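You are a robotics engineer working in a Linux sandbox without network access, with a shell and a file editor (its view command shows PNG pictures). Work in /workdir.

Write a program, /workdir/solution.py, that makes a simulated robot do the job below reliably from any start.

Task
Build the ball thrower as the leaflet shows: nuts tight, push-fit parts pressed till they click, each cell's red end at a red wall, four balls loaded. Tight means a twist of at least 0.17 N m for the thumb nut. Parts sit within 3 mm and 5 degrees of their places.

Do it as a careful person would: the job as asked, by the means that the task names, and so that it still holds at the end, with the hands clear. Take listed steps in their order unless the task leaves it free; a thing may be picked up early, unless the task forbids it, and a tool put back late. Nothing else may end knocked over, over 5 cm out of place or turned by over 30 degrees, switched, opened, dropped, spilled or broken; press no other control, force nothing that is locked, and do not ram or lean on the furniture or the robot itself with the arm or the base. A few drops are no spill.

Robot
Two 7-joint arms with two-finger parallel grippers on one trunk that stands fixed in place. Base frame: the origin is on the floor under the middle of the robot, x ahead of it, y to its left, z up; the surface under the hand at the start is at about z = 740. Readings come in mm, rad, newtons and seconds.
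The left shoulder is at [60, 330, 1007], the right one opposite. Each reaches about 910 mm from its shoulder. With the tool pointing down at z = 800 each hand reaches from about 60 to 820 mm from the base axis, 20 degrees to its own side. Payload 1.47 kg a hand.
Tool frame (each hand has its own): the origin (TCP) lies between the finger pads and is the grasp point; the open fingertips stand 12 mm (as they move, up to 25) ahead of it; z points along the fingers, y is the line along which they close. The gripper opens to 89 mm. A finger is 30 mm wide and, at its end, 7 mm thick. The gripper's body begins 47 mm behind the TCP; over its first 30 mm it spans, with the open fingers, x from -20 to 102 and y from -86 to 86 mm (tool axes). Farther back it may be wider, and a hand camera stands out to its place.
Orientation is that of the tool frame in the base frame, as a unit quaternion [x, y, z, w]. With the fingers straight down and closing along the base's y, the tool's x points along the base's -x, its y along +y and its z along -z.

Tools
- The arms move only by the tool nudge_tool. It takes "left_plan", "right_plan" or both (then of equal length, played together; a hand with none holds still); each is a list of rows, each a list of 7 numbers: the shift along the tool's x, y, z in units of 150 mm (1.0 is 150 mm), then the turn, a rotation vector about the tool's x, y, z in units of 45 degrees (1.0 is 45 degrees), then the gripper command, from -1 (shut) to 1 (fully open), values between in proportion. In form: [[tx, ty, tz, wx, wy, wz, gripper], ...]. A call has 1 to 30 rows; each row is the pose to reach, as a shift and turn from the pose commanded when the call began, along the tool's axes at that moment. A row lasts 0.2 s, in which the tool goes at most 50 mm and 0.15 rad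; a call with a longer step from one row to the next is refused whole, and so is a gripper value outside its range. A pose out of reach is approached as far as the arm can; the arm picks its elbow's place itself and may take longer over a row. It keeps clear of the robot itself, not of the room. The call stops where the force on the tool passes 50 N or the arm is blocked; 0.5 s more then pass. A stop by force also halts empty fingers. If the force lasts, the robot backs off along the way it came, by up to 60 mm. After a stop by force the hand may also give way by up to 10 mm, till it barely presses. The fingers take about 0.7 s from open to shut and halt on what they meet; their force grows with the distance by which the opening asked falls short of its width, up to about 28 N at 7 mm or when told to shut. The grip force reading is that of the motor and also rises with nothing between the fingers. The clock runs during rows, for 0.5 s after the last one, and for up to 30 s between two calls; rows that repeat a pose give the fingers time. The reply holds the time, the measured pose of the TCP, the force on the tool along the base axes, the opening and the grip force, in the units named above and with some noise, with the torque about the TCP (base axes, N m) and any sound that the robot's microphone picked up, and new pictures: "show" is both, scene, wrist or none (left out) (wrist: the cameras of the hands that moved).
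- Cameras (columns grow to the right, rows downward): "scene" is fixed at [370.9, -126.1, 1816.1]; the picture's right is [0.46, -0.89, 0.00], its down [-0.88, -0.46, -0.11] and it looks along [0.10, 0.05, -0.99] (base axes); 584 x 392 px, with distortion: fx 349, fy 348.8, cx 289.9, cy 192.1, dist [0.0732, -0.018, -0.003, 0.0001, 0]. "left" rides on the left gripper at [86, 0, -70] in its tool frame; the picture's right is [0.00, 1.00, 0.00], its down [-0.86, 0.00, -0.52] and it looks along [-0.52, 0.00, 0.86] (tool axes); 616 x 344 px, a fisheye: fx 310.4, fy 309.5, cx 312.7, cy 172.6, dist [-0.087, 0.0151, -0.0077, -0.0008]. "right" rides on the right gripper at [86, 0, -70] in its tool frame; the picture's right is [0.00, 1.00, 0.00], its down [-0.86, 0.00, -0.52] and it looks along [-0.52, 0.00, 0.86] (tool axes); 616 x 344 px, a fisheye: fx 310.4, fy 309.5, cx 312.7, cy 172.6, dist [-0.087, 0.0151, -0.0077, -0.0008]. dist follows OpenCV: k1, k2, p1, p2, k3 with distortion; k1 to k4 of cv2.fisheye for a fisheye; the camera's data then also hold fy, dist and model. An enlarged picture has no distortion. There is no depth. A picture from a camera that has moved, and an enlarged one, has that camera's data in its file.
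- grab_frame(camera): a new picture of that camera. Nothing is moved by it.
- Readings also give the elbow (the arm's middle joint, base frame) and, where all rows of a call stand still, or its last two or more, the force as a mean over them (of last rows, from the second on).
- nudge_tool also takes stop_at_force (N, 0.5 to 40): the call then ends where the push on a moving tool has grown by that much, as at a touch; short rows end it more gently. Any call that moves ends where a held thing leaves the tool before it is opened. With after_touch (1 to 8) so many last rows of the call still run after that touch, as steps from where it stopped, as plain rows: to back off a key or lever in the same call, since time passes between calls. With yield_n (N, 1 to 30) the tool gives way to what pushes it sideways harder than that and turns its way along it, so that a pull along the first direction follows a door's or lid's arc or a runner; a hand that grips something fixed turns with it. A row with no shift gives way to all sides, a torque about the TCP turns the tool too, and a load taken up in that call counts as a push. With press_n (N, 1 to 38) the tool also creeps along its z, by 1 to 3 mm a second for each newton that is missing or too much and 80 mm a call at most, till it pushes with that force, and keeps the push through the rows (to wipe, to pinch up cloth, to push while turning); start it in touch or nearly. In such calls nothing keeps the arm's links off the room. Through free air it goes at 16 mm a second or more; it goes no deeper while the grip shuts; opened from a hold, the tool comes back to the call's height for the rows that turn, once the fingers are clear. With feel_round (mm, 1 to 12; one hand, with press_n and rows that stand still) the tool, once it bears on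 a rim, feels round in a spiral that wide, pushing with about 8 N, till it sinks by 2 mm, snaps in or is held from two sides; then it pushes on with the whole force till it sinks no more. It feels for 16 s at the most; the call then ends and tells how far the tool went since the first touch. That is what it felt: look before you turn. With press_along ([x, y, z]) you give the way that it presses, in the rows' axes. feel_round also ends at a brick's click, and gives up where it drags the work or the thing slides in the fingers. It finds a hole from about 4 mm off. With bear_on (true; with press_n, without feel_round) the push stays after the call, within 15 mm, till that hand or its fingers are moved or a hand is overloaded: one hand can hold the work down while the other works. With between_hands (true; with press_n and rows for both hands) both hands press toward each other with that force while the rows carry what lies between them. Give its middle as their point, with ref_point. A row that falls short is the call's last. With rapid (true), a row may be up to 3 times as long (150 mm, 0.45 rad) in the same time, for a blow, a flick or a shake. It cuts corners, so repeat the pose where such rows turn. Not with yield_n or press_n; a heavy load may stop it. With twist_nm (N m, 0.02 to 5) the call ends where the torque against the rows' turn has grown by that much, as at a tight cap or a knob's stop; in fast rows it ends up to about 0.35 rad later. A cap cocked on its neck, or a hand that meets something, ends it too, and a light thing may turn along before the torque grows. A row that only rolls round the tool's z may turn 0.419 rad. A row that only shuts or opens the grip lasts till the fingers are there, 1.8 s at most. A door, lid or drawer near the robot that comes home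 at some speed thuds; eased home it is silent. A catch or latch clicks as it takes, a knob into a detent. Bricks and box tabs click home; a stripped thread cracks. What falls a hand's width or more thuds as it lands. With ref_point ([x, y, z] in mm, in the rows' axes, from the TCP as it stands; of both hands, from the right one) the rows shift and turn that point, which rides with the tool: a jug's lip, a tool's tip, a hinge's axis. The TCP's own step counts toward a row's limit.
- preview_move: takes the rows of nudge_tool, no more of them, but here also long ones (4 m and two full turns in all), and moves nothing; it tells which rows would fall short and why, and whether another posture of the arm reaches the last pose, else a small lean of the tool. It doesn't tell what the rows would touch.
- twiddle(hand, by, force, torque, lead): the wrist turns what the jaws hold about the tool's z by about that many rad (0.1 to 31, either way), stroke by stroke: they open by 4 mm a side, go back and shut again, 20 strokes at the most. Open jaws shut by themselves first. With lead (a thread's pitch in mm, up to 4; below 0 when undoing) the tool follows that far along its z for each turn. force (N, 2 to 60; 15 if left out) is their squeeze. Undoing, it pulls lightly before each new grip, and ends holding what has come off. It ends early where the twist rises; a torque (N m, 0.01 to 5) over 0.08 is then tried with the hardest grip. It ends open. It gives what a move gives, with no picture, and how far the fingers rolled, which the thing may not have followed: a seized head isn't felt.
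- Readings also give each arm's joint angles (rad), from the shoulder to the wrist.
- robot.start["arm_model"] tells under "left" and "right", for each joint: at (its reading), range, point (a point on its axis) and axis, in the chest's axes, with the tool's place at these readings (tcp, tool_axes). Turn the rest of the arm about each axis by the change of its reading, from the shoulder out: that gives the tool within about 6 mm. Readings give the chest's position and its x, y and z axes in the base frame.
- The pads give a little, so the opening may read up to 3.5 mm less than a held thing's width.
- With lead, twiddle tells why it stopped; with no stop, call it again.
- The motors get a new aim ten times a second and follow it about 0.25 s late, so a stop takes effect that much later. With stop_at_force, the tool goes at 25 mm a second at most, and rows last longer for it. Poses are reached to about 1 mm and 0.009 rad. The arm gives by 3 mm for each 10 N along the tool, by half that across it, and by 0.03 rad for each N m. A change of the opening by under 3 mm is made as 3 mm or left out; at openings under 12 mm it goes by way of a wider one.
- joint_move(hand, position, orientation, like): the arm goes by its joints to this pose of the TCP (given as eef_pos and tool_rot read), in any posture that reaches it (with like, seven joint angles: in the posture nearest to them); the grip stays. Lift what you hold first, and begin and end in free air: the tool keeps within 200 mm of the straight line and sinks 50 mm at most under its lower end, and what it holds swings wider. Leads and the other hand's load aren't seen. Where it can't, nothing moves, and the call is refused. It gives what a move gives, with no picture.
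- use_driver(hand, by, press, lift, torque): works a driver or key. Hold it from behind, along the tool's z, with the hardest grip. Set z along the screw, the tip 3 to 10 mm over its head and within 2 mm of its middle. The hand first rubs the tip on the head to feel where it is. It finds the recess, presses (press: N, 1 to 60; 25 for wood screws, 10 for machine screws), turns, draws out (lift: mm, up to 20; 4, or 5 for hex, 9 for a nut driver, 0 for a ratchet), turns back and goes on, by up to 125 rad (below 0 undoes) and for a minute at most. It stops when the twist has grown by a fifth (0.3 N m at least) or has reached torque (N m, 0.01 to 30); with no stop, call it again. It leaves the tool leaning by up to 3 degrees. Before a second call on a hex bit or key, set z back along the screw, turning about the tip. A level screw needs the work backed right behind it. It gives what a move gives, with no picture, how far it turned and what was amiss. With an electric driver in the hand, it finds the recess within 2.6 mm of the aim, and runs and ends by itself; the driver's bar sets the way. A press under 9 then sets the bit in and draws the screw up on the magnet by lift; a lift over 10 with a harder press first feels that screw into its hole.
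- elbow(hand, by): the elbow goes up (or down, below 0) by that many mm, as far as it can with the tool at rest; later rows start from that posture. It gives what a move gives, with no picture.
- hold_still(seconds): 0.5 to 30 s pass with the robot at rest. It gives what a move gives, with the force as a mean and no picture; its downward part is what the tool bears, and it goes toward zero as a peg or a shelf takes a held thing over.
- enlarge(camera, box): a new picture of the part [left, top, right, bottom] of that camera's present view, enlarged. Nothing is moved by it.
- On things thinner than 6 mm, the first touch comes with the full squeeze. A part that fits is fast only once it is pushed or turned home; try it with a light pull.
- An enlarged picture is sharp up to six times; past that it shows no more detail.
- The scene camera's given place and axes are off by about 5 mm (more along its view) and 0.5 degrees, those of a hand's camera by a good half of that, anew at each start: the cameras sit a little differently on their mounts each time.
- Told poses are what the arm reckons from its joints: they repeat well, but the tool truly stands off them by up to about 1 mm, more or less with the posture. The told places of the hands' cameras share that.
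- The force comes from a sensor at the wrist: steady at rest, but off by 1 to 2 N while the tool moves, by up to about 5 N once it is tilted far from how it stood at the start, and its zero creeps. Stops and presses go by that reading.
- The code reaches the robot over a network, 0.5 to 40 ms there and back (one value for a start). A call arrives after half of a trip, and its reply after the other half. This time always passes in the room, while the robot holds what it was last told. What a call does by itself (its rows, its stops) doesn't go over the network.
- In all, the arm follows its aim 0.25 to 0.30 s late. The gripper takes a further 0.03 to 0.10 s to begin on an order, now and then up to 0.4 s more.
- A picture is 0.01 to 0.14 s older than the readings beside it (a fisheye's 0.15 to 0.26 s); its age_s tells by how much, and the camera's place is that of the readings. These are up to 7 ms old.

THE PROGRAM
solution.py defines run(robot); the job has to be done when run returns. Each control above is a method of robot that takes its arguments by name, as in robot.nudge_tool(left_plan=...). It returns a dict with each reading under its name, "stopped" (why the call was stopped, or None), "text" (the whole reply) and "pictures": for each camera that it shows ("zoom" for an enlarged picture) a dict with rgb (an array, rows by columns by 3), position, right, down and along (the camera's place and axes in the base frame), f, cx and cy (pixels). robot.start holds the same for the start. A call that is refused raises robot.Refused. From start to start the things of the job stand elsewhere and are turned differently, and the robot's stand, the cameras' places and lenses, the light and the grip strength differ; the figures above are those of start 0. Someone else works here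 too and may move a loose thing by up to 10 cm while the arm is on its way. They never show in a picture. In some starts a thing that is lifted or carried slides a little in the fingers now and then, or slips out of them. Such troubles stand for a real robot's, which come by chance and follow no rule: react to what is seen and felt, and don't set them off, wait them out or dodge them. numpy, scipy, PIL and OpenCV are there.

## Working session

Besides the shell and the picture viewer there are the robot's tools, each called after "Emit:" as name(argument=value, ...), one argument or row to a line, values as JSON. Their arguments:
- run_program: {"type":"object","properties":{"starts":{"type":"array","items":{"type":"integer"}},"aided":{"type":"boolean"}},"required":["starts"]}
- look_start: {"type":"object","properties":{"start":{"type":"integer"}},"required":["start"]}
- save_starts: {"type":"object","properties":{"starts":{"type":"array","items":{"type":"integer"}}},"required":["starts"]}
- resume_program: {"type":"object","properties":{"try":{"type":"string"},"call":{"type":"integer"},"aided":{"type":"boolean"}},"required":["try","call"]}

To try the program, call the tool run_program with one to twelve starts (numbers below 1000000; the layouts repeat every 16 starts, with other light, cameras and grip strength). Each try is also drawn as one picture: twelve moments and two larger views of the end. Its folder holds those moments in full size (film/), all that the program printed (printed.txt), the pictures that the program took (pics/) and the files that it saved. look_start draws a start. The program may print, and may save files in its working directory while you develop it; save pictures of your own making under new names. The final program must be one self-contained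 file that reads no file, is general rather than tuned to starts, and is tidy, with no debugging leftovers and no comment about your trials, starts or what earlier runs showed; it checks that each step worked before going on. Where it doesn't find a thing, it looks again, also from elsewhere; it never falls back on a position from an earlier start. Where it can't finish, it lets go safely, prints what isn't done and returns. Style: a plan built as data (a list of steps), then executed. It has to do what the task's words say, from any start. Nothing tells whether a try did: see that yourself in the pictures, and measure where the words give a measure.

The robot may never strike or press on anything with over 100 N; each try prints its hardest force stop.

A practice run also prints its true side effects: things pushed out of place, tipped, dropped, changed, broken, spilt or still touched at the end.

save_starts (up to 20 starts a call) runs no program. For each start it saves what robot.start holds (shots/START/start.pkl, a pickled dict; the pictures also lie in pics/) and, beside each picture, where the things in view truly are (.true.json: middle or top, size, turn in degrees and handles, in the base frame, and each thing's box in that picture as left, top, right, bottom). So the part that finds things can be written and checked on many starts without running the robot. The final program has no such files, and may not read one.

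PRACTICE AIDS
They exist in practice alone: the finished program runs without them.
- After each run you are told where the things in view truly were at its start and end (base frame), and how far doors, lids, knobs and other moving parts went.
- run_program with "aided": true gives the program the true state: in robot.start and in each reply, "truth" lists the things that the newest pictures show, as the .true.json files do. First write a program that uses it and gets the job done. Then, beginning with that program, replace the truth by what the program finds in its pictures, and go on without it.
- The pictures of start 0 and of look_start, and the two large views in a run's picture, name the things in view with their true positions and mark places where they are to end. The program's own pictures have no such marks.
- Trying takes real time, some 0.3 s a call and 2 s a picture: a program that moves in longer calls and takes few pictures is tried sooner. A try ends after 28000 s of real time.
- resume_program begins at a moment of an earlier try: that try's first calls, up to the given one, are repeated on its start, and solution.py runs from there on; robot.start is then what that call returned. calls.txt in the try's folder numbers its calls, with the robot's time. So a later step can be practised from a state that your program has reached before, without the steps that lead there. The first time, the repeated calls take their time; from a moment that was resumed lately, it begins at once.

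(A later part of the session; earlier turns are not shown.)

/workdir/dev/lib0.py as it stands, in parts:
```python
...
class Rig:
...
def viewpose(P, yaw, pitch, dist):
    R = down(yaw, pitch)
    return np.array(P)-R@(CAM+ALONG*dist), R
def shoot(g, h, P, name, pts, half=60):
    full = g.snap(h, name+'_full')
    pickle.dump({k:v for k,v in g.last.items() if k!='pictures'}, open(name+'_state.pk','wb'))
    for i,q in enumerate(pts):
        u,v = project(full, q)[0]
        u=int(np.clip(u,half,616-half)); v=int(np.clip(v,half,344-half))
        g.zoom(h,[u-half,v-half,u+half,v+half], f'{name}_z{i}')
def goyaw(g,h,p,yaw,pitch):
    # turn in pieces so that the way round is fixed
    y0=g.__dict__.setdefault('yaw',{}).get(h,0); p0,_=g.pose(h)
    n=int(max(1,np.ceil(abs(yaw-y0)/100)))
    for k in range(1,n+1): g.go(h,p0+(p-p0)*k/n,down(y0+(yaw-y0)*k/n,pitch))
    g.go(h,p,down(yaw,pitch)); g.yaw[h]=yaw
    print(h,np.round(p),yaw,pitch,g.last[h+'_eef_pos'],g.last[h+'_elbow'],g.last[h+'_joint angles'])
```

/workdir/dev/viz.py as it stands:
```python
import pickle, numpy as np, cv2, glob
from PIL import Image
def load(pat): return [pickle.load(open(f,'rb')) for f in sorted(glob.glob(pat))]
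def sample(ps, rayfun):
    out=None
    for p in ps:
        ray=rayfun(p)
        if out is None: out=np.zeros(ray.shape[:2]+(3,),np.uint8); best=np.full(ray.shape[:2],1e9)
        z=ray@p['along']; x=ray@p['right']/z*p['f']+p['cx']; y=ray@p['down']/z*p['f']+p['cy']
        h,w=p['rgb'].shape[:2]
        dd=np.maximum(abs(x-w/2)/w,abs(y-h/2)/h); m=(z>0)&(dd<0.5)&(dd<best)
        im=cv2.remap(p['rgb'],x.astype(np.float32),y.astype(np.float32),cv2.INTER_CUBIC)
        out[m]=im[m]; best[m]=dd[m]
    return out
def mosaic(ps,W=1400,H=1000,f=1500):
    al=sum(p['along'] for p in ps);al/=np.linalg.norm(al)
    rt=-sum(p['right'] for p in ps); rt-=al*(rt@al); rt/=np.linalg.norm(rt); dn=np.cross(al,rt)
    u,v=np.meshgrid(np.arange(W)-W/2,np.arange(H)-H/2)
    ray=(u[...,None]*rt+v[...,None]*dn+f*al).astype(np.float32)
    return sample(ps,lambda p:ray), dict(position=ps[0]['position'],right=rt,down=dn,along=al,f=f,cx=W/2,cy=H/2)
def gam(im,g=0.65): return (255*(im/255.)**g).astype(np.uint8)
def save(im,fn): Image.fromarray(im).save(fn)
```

View /tmp/o.png

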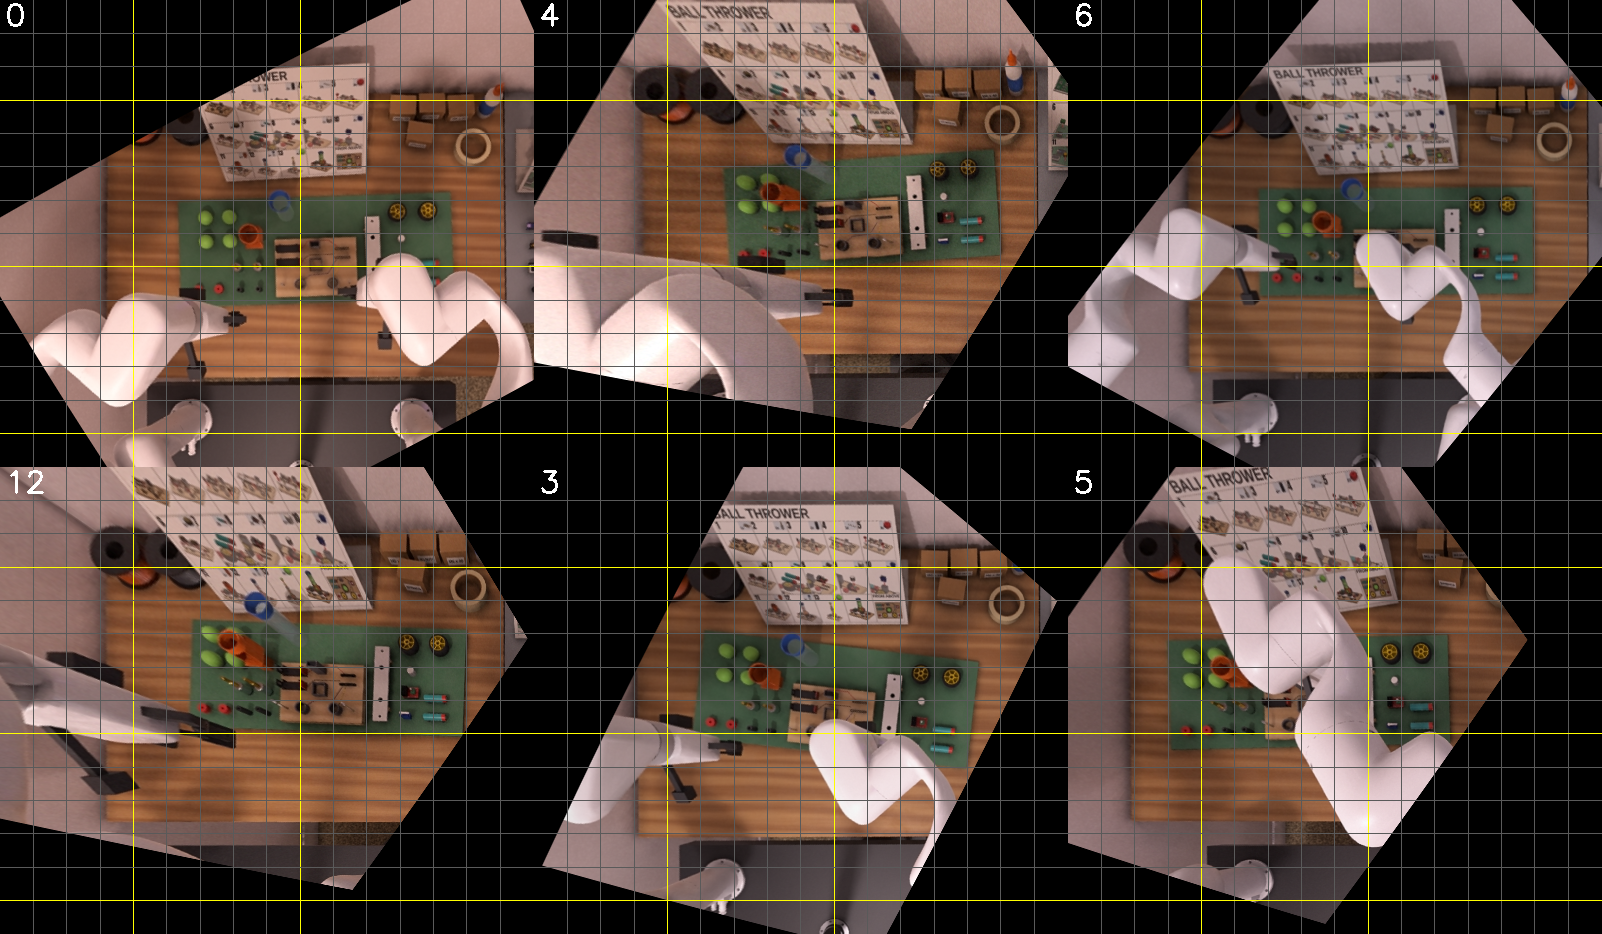

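```bash
cd /workdir; python3 -c "
import pickle
for i in range(16):
    d=pickle.load(open(f'shots/{i}/start.pkl','rb'))
    print(i,d['left_elbow'],d['left_joint angles'],d['right_elbow'],d['right_joint angles'],d['left_tool_rot'],d['pictures']['left']['f'],d['pictures']['left']['rgb'].shape, d['pictures']['scene']['position'])
"
cat dev/lib0.py > solution.py; cat >> solution.py <<'EOF'

def run(robot):
    g = Rig(robot)
    print(robot.preview_move(left_plan=[[-1,0,0,0,0,0,1],[-3,1,1,0,0,0,1]])['text'])
    def ring(name,P,views,pts,half):
        for k,(h,yaw,pitch,dist) in enumerate(views):
            p,R=viewpose(P,yaw,pitch,dist)
            goyaw(g,h,p,yaw,pitch)
            shoot(g,h,P,f'{name}{k}',pts,half=half)
    pts=[[469,-378,757],[524,-377,757],[465,-285,765],[540,-285,765],[600,-285,760],[676,-287,759]]
    ring('r',[550,-310,760],[('right',0,30,290),('right',0,-15,320),('right',-90,-15,320),('right',-180,0,300),('right',-270,0,300)],pts,45)
    pts=[[554+dx,-216,760] for dx in (-75,0,75)]
    ring('p',[554,-216,760],[('right',-270,0,280),('right',-180,20,290),('right',-90,0,280),('right',0,10,280)],pts,60)
    goyaw(g,'right',np.array([417,-250,1050.]),0,0)
    pts=[[514,123,781],[449,121,764],[450,242,755],[585,130,790],[591,206,768],[655,30,810]]
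    ring('l',[540,140,780],[('left',0,30,340),('left',0,-10,350),('left',90,0,350),('left',180,0,340),('left',270,0,340)],pts,58)
EOF
```

```text
0 [38.0, 412.1, 1292.0] [1.072, -0.445, -0.401, 2.096, -0.171, 1.463, -2.417] [76.8, -454.9, 1276.9] [1.405, -0.543, -0.803, 2.049, -0.382, 1.496, -2.431] [0.0, 1.0, 0.001, 0.0] 310.4 (344, 616, 3) [ 370.9 -126.1 1816.1]
1 [-43.0, 243.9, 1273.2] [-0.723, -0.644, -0.077, 2.471, -0.047, 1.312, 2.37] [84.9, -439.9, 1283.0] [1.442, -0.487, -0.829, 2.004, -0.354, 1.487, -2.433] [0.0, 1.0, 0.0, 0.0] 310.4 (344, 616, 3) [ 423.1 -565.6 1643.6]
2 [42.1, 360.9, 1301.9] [0.681, -0.286, -0.248, 2.033, -0.07, 1.388, -2.684] [77.1, -343.0, 1304.0] [0.92, -0.161, -0.421, 2.126, -0.068, 1.164, -2.613] [0.0, 1.0, 0.0, 0.0] 310.4 (344, 616, 3) [ 146.8 -651.2 1379.5]
3 [55.0, 349.9, 1304.0] [0.693, -0.229, -0.239, 2.114, -0.058, 1.253, -2.663] [84.1, -443.0, 1281.0] [1.421, -0.489, -0.881, 2.208, -0.389, 1.283, -2.426] [0.0, 1.0, 0.0, 0.0] 310.4 (344, 616, 3) [ 393.9 -347.9 1751.1]
4 [73.8, 331.9, 1304.0] [0.716, -0.143, -0.208, 1.967, -0.03, 1.314, -2.623] [60.1, -487.9, 1258.8] [1.344, -0.679, -0.73, 2.059, -0.435, 1.62, -2.429] [-0.001, 1.0, -0.001, 0.001] 310.4 (344, 616, 3) [ 385.7 -642.9 1598.8]
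5 [-86.9, 281.8, 1262.0] [-0.447, -0.703, -0.4, 2.276, -0.253, 1.531, 2.395] [163.1, -290.2, 1282.9] [0.166, 0.213, 0.429, 1.623, -0.091, 1.326, -2.534] [-0.001, 1.0, 0.0, 0.0] 310.4 (344, 616, 3) [ 228.9 -348.7 1698.7]
6 [77.1, 329.0, 1304.1] [0.728, -0.127, -0.211, 1.974, -0.028, 1.293, -2.616] [64.0, -480.0, 1264.1] [1.349, -0.641, -0.78, 2.159, -0.436, 1.482, -2.421] [0.0, 1.0, 0.0, 0.0] 310.4 (344, 616, 3) [ 217.2 -472.5 2081.8]
7 [25.1, 374.1, 1299.1] [0.66, -0.356, -0.262, 2.082, -0.093, 1.405, -2.712] [90.9, -411.0, 1291.9] [1.449, -0.379, -0.871, 2.07, -0.295, 1.333, -2.456] [0.0, 1.0, 0.0, 0.0] 310.4 (344, 616, 3) [ 318.3 -730.6 1352.6]
8 [84.0, 485.8, 1259.9] [1.475, -0.665, -0.819, 2.053, -0.468, 1.58, -2.368] [63.8, -322.0, 1305.0] [0.641, -0.15, 0.065, 1.862, 0.009, 1.429, -2.438] [0.0, 1.0, 0.0, 0.001] 310.4 (344, 616, 3) [ 342.  -433.1 1591.3]
9 [91.1, 471.1, 1266.9] [1.464, -0.572, -1.052, 2.091, -0.499, 1.382, -2.548] [86.9, -433.9, 1284.8] [1.431, -0.457, -0.892, 2.201, -0.37, 1.26, -2.435] [-0.002, 1.0, -0.001, 0.001] 310.4 (344, 616, 3) [ 160.3 -423.  1561.6]
10 [31.1, 438.1, 1282.9] [1.056, -0.525, -0.571, 2.058, -0.274, 1.538, -2.587] [45.0, -354.9, 1303.0] [0.794, -0.271, -0.133, 2.016, -0.037, 1.395, -2.47] [0.002, 1.0, 0.0, 0.0] 310.4 (344, 616, 3) [ 291.8 -631.8 1470. ]
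11 [18.9, 374.1, 1299.1] [0.717, -0.377, -0.117, 2.047, -0.042, 1.47, -2.529] [80.9, -456.3, 1275.9] [1.421, -0.545, -0.84, 2.129, -0.401, 1.41, -2.416] [-0.001, 1.0, 0.0, -0.001] 310.4 (344, 616, 3) [ 289.8 -801.7 1397.7]
12 [-25.1, 225.0, 1271.9] [-0.834, -0.646, 0.15, 2.522, 0.094, 1.26, 2.398] [36.1, -431.0, 1286.1] [1.119, -0.51, -0.442, 2.11, -0.211, 1.503, -2.4] [0.0, 1.0, 0.001, 0.001] 310.4 (344, 616, 3) [ 200.4 -714.9 1505. ]
13 [26.0, 456.1, 1275.1] [1.082, -0.592, -0.595, 2.112, -0.319, 1.538, -2.562] [84.9, -439.1, 1283.0] [1.424, -0.475, -0.883, 2.199, -0.38, 1.276, -2.428] [0.0, 1.0, 0.0, 0.001] 310.4 (344, 616, 3) [ 400.1 -725.3 1360.6]
14 [64.0, 479.9, 1263.9] [1.356, -0.646, -0.752, 2.068, -0.424, 1.574, -2.428] [85.9, -313.0, 1303.1] [0.452, -0.073, 0.075, 2.032, 0.007, 1.183, -2.618] [-0.001, 1.0, 0.0, 0.0] 310.4 (344, 616, 3) [ 405.4 -136.7 1790.9]
15 [46.0, 435.0, 1284.9] [1.138, -0.492, -0.637, 2.108, -0.286, 1.443, -2.545] [46.0, -390.1, 1297.9] [1.038, -0.365, -0.358, 1.998, -0.126, 1.487, -2.429] [0.0, 1.0, 0.0, 0.0] 310.4 (344, 616, 3) [    9.4 -1145.6  2009.1]
```

Emit:
run_program(
  starts=[0],
  aided=true,
)

```text
start 0: the program ran to its end; ended at 67 s after 117 calls; force stops 0; side effects: none; picture: runs/006_start0/film.png
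truly, at the start (base frame, mm): thrower base middle [514.0, -47.0, 781.0], turned -88.0 degrees; clamp plate middle [554.0, -216.0, 760.0], turned 2.0 degrees; motor middle [514.0, 123.0, 781.0], turned -88.0 degrees; spacer middle [449.0, 121.0, 764.0], turned -88.0 degrees; motor middle [512.0, 183.0, 781.0], turned -88.0 degrees; spacer middle [447.0, 176.0, 764.0], turned -88.0 degrees; practice ball middle [589.0, 276.0, 768.0], turned -88.0 degrees; practice ball middle [591.0, 206.0, 768.0], turned -88.0 degrees; practice ball middle [659.0, 278.0, 768.0], turned -88.0 degrees; practice ball middle [661.0, 208.0, 768.0], turned -88.0 degrees; thumb nut middle [450.0, 242.0, 755.0], turned -88.0 degrees; flywheel middle [676.0, -287.0, 759.0], turned -88.0 degrees; lithium cell middle [469.0, -378.0, 757.0], turned -88.0 degrees; thumb nut middle [449.0, 302.0, 755.0], turned -88.0 degrees; flywheel middle [679.0, -377.0, 759.0], turned -88.0 degrees; lithium cell middle [524.0, -377.0, 757.0], turned -88.0 degrees
truly, at the end (base frame, mm): thrower base middle [514.0, -47.0, 781.0], turned -88.0 degrees; clamp plate middle [554.0, -216.0, 760.0], turned 2.0 degrees; motor middle [514.0, 123.0, 781.0], turned -88.0 degrees; spacer middle [449.0, 121.0, 764.0], turned -88.0 degrees; motor middle [512.0, 183.0, 781.0], turned -88.0 degrees; spacer middle [447.0, 176.0, 764.0], turned -88.0 degrees; practice ball middle [589.0, 276.0, 768.0], turned -88.0 degrees; practice ball middle [591.0, 206.0, 768.0], turned -88.0 degrees; practice ball middle [659.0, 278.0, 768.0], turned -88.0 degrees; practice ball middle [661.0, 208.0, 768.0], turned -88.0 degrees; thumb nut middle [450.0, 242.0, 755.0], turned -88.0 degrees; flywheel middle [676.0, -287.0, 759.0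], turned -88.0 degrees; lithium cell middle [469.0, -378.0, 757.0], turned -88.0 degrees; thumb nut middle [449.0, 302.0, 755.0], turned -88.0 degrees; flywheel middle [679.0, -377.0, 759.0], turned -88.0 degrees; lithium cell middle [524.0, -377.0, 757.0], turned -88.0 degrees
left hand would fall short: row 2 (row 2: joint 7 at its end (1 is at the shoulder); short by 83.0 mm and 0.0 rad; no clear posture reaches the last pose from here; it does with the tool turned by [0.0, -0.524, 0.0] rad about the base axes)
right [ 584. -310.  946.] 0 30 [583.7, -309.2, 945.2] [302.0, -401.9, 1166.2] [2.683, -0.899, -2.19, 1.056, -0.518, 1.976, -2.786]
right [ 421. -310.  936.] 0 -15 [420.9, -310.0, 935.3] [-5.8, -513.0, 1231.8] [1.016, -0.815, -0.885, 2.641, -0.827, 0.972, -2.456]
right [ 550. -181.  936.] -90 -15 [549.8, -180.8, 937.1] [150.0, -228.1, 1271.9] [1.141, 0.337, -0.841, 1.833, 0.002, 1.161, -1.251]
right [ 619. -310.  947.] -180 0 [619.0, -310.1, 947.4] [203.9, -228.0, 1247.1] [0.88, 0.529, -1.049, 1.677, 0.485, 1.22, -0.283]
right [ 550. -379.  947.] -270 0 [549.7, -379.6, 947.1] [170.1, -195.2, 1248.0] [1.196, 0.595, -1.527, 1.951, 0.637, 1.234, 1.004]
right [ 554. -275.  930.] -270 0 [554.0, -275.2, 930.0] [148.0, -162.1, 1236.1] [1.37, 0.66, -1.501, 1.957, 0.709, 1.225, 1.178]
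right [ 553. -216.  949.] -180 20 [553.9, -216.6, 949.3] [72.1, -226.0, 1286.0] [1.965, 0.351, -1.763, 2.267, 0.44, 0.637, -0.07]
right [ 554. -157.  930.] -90 0 [554.1, -157.2, 930.3] [145.0, -224.0, 1272.0] [1.227, 0.356, -0.998, 1.881, 0.342, 1.084, -1.473]
right [ 526. -216.  937.] 0 10 [525.3, -215.8, 937.6] [157.1, -264.1, 1280.0] [0.913, 0.258, -0.757, 1.857, 0.208, 1.281, -3.061]
right [ 417. -250. 1050.] 0 0 [416.6, -250.0, 1050.3] [28.0, -423.0, 1288.1] [0.946, -0.471, -0.579, 2.168, -0.258, 1.391, -2.676]
left [ 573.  140. 1016.] 0 30 [570.9, 140.8, 1015.6] [323.1, 253.9, 1124.1] [0.323, 0.993, -0.216, 0.387, 0.34, 2.272, -2.833]
left [407. 140. 990.] 0 -10 [406.4, 140.1, 988.5] [24.0, 381.1, 1297.8] [0.784, -0.382, -0.216, 2.386, -0.202, 0.998, -2.468]
left [ 540.   45. 1010.] 90 0 [539.7, 44.8, 1009.8] [168.0, 253.0, 1273.9] [0.689, 0.284, -0.178, 1.562, 0.049, 1.3, -1.07]
left [ 630.  140. 1001.] 180 0 [629.4, 139.1, 1001.0] [214.1, 241.1, 1245.0] [0.653, 0.478, -0.45, 1.351, 0.206, 1.36, 0.201]
left [ 540.  230. 1001.] 270 0 [539.9, 229.6, 1001.9] [123.0, 307.0, 1297.1] [0.838, 0.059, -0.648, 1.883, 0.037, 1.211, 1.749]
```

```bash
cd /workdir; python3 -c "
import sys; sys.path.insert(0,'dev')
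from viz import *
for k in range(5):
    im,_=mosaic(load(f'runs/006_start0/r{k}_z*.pkl'),1400,1200,1700); save(gam(im),f'/tmp/r{k}.png')
    im,_=mosaic(load(f'runs/006_start0/l{k}_z*.pkl'),1400,1300,1500); save(gam(im),f'/tmp/l{k}.png')
rows=[]
for i in (2,3,4):
    rows.append(np.hstack([cv2.resize(gam(pickle.load(open(f'runs/006_start0/r{k}_z{i}.pkl','rb'))['rgb'])[::-1,::-1][108:508,108:508],(380,380)) for k in range(5)]))
save(np.vstack(rows),'/tmp/rr.png')
"
```

```text
(no output)
```

View /tmp/rr.png

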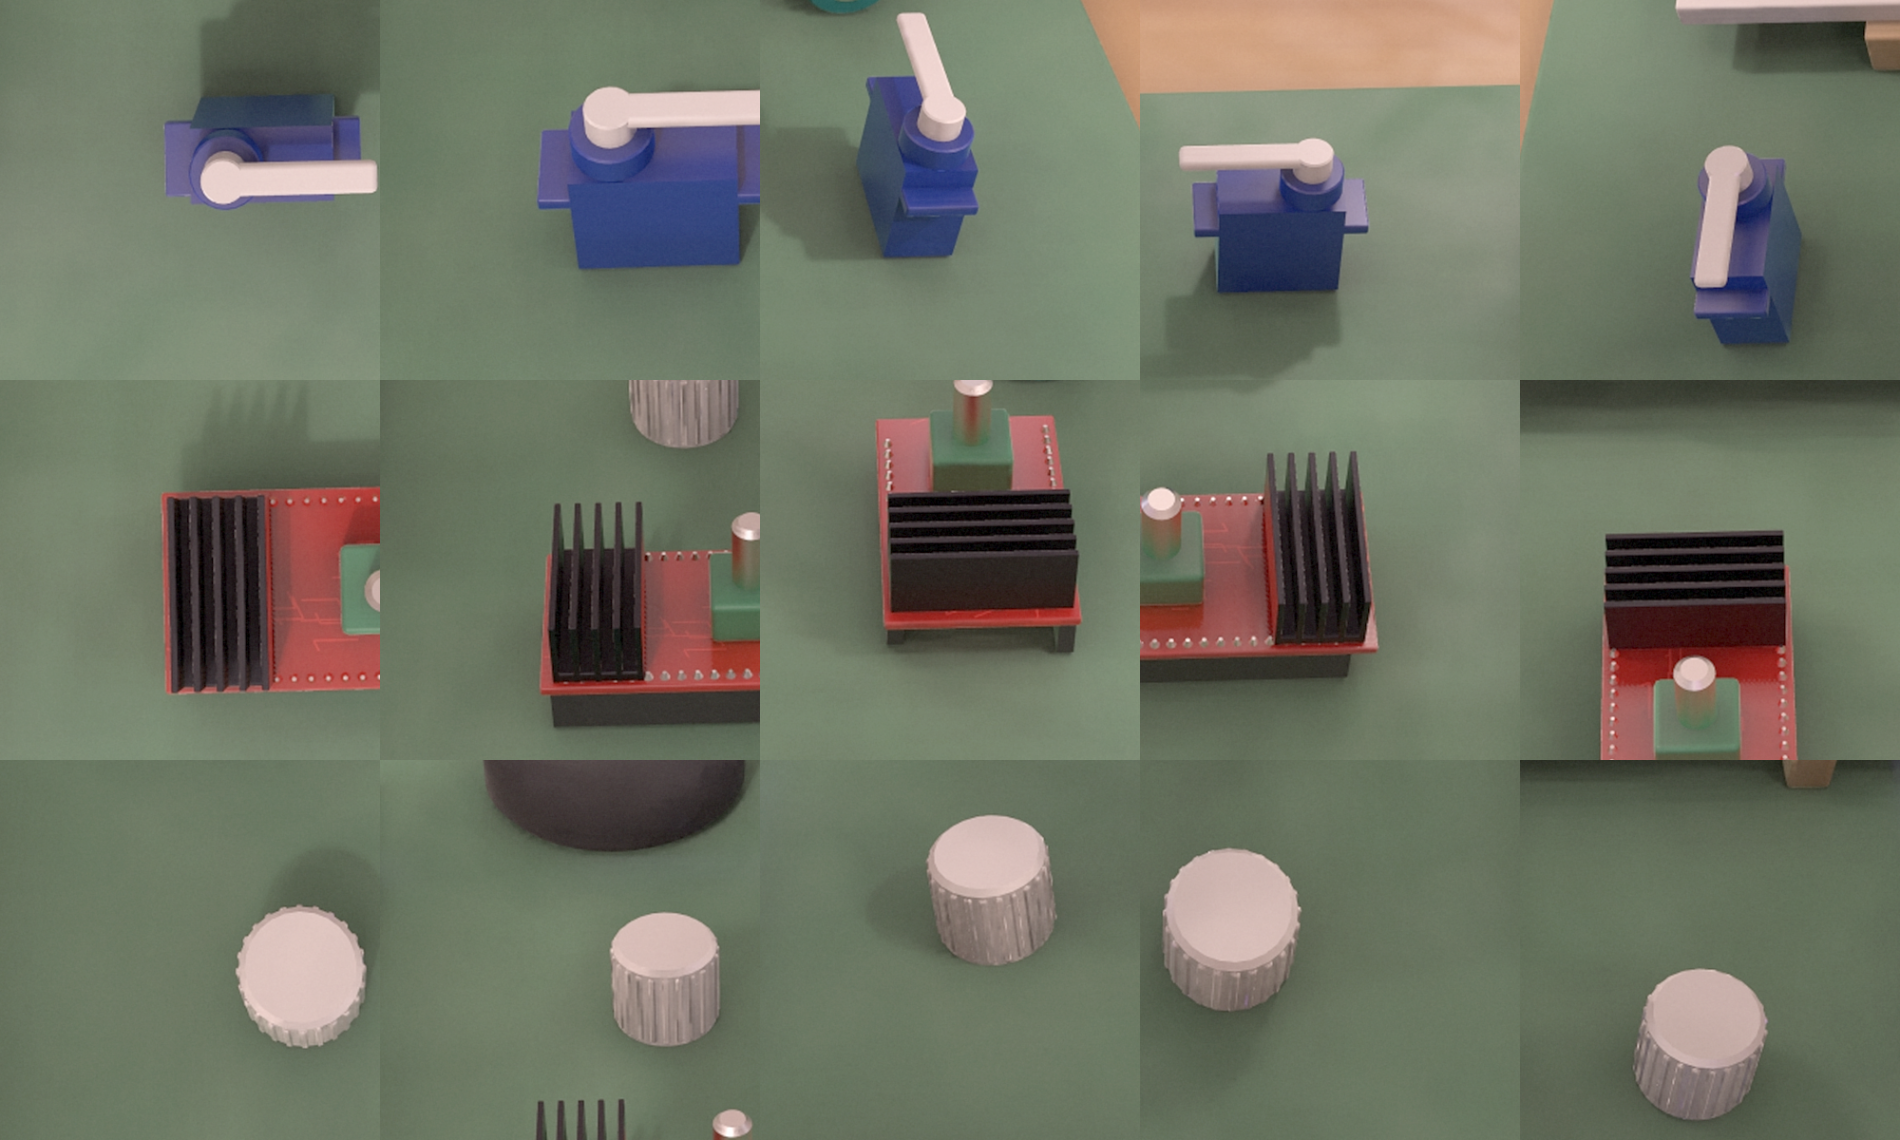

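View /tmp/l1.png

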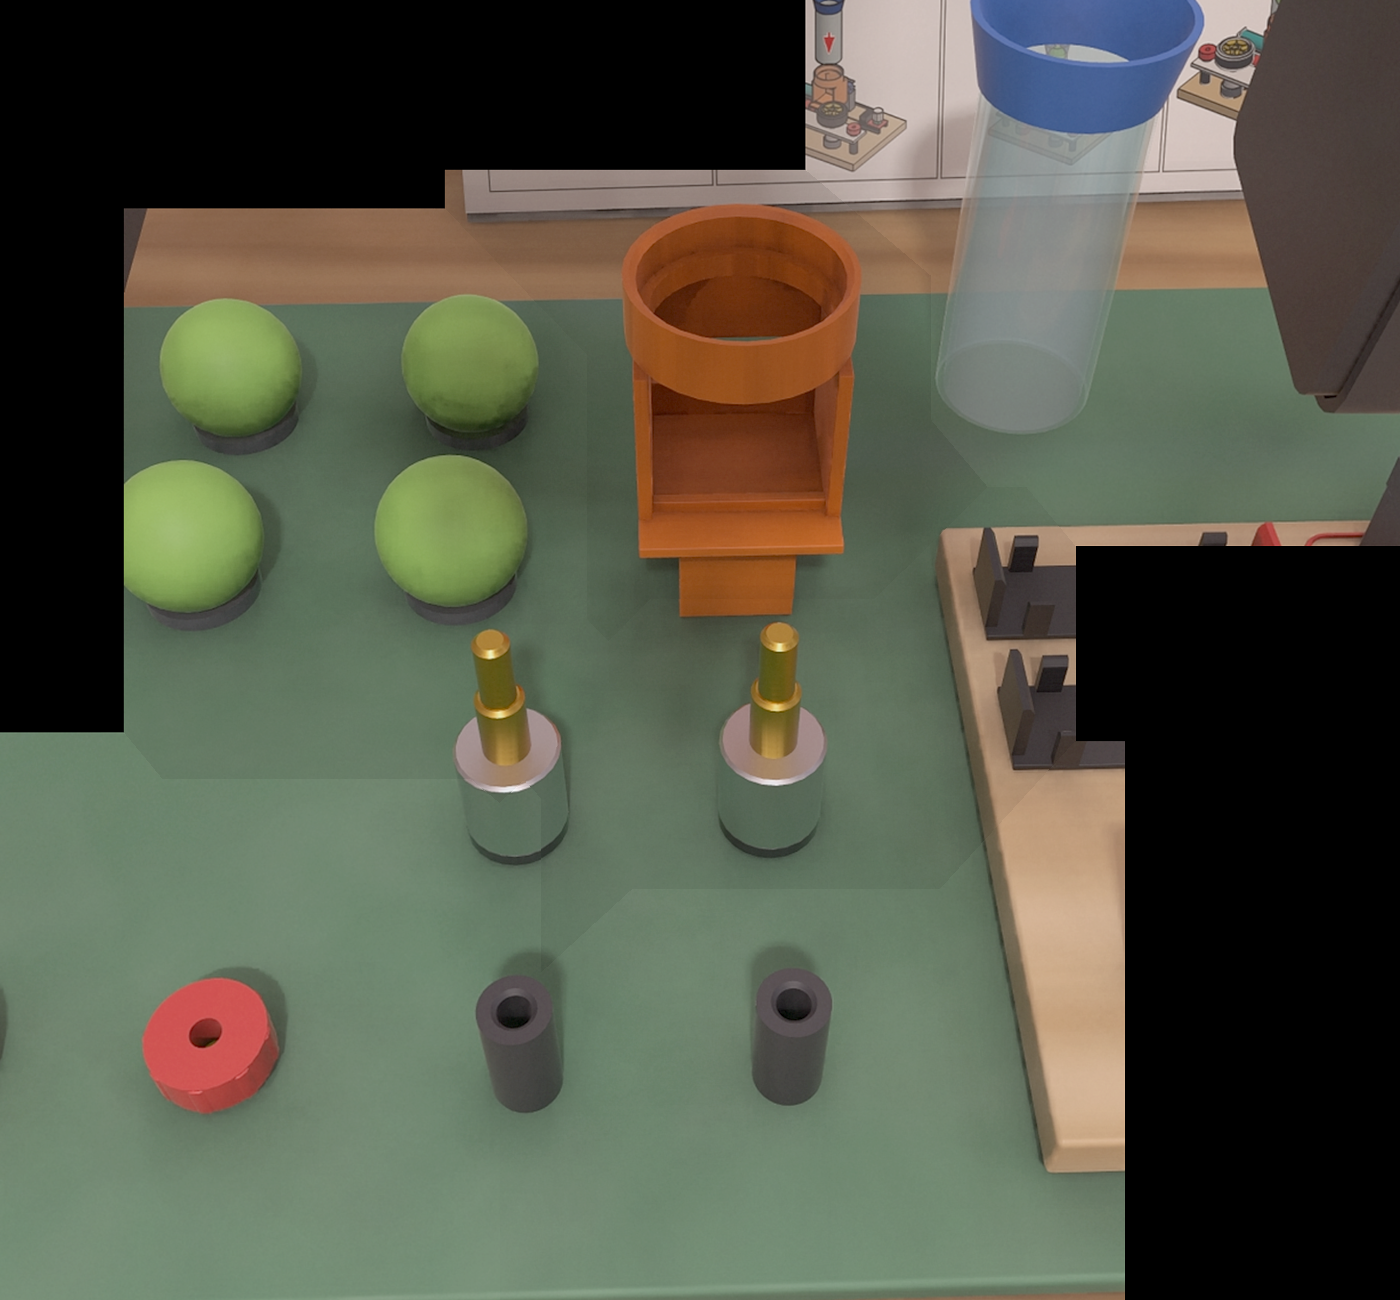

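```bash
cd /workdir; cat > dev/tri.py <<'EOF'
import sys; sys.path.insert(0,'dev')
from viz import *
def ray(c,uv):
    d=c['along']+(uv[0]-c['cx'])/c['f']*c['right']+(uv[1]-c['cy'])/c['f']*c['down']; return d/np.linalg.norm(d)
def tri(obs):
    A=np.zeros((3,3));b=np.zeros(3)
    for c,uv in obs:
        d=ray(c,uv);M=np.eye(3)-np.outer(d,d);A+=M;b+=M@c['position']
    return np.linalg.solve(A,b)
a=np.radians(-88); Rk=np.array([[np.cos(a),-np.sin(a),0],[np.sin(a),np.cos(a),0],[0,0,1]]); O=np.array([514,-47,748])
def kit(p): return np.round(Rk.T@(p-O),1)
if __name__=='__main__':
    c0=mosaic(load('runs/005_start0/b0_z*.pkl'),1500,1050,1500)[1]; c2=mosaic(load('runs/005_start0/b2_z*.pkl'),1500,1050,1500)[1]
    for n,p,q in [('board nl',(101,1017),(97,860)),('board nr',(1446,977),(1429,826)),('cupL',(485,825),(511,661)),('cupR',(1048,808),(1013,645)),('cupR right',(1143,808),(1098,645)),
      ('studL',(113,877),(207,530)),('studR',(1424,837),(1313,507)),('sq nl',(653,595),(669,527)),('sq nr',(866,588),(843,524)),('sq fl',(647,384),(669,409)),('sq in',(665,393),(677,413)),
      ('pk nl',(656,185),(685,250)),('pk nr',(839,180),(808,248)),('pk fl',(653,73),(685,205)),('pk foot',(671,233),(689,367)),
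      ('h1 nl',(1069,236),(983,353)),('h1 nr',(1312,230),(1155,351)),('h1 fl',(1069,205),(980,341)),('h2 nl',(1062,388),(990,422)),('h2 nr',(1332,379),(1192,420)),('h2 fl',(1061,355),(986,410)),
      ('red1 far',(481,141),(559,279)),('red1 near',(483,253),(556,327)),('red2 far',(486,379),(549,383)),('red2 near',(488,490),(543,437)),
      ('floor2 nl',(117,519),(234,510)),('floor2 nr',(521,506),(563,503)),('floor1 nl',(113,294),(270,393)),('floor1 nr',(515,282),(572,388)),('wall2 far',(70,393),(233,388)),('wall2 near',(71,498),(217,440)),
      ('clip far l',(138,377),(283,398)),('clip far r',(456,368),(526,394))]:
        print(n,kit(tri([(c0,p),(c2,q)])))
EOF
python3 dev/tri.py; python3 -c "
import sys; sys.path.insert(0,'dev')
from viz import *
rows=[]
rows.append(np.hstack([cv2.resize(gam(pickle.load(open(f'runs/006_start0/l{k}_z3.pkl','rb'))['rgb'])[::-1,::-1],(480,480)) for k in (0,2,3,4)]))
rows.append(np.hstack([cv2.resize(gam(pickle.load(open(f'runs/006_start0/{n}.pkl','rb'))['rgb'])[::-1,::-1],(480,480)) for n in ('r0_z5','r2_z5','r3_z1','p0_z2')]))
save(np.vstack(rows),'/tmp/rr.png')
"
```

```text
board nl [-117.8  -84.1   18. ]
board nr [121.7 -85.3  17.3]
cupL [-46.2 -50.4  29.5]
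cupR [ 49.6 -50.6  30.4]
cupR right [ 65.8 -51.1  30.4]
studL [-94.5 -49.9  65.3]
studR [ 98.2 -50.7  65. ]
sq nl [-16.4 -12.2  26.8]
sq nr [ 20.4 -12.2  26.5]
sq fl [-16.2  24.3  28.7]
sq in [-13.7  22.6  28.8]
pk nl [-11.9  52.8  52.1]
pk nr [16.6 52.6 52.1]
pk fl [-11.7  70.2  53.1]
pk foot [-11.6  52.4  18.6]
h1 nl [59.  48.3 24.1]
h1 nr [101.2  47.9  23.9]
h1 fl [59.2 53.9 23.5]
h2 nl [56.4 21.5 25. ]
h2 nr [103.5  21.5  24.2]
h2 fl [56.7 27.4 23.6]
red1 far [-42.3  65.2  36.2]
red1 near [-42.3  46.4  35.9]
red2 far [-42.6  25.2  36.2]
red2 near [-42.8   6.6  36.4]
floor2 nl [-111.9    4.5   19.3]
floor2 nr [-39.9   4.3  19.1]
floor1 nl [-111.5   44.7   19.6]
floor1 nr [-39.7  44.5  19.2]
wall2 far [-112.    25.2   36.8]
wall2 near [-112.     7.6   36.8]
clip far l [-102.8   28.2   31.2]
clip far r [-48.4  27.9  31.1]
```

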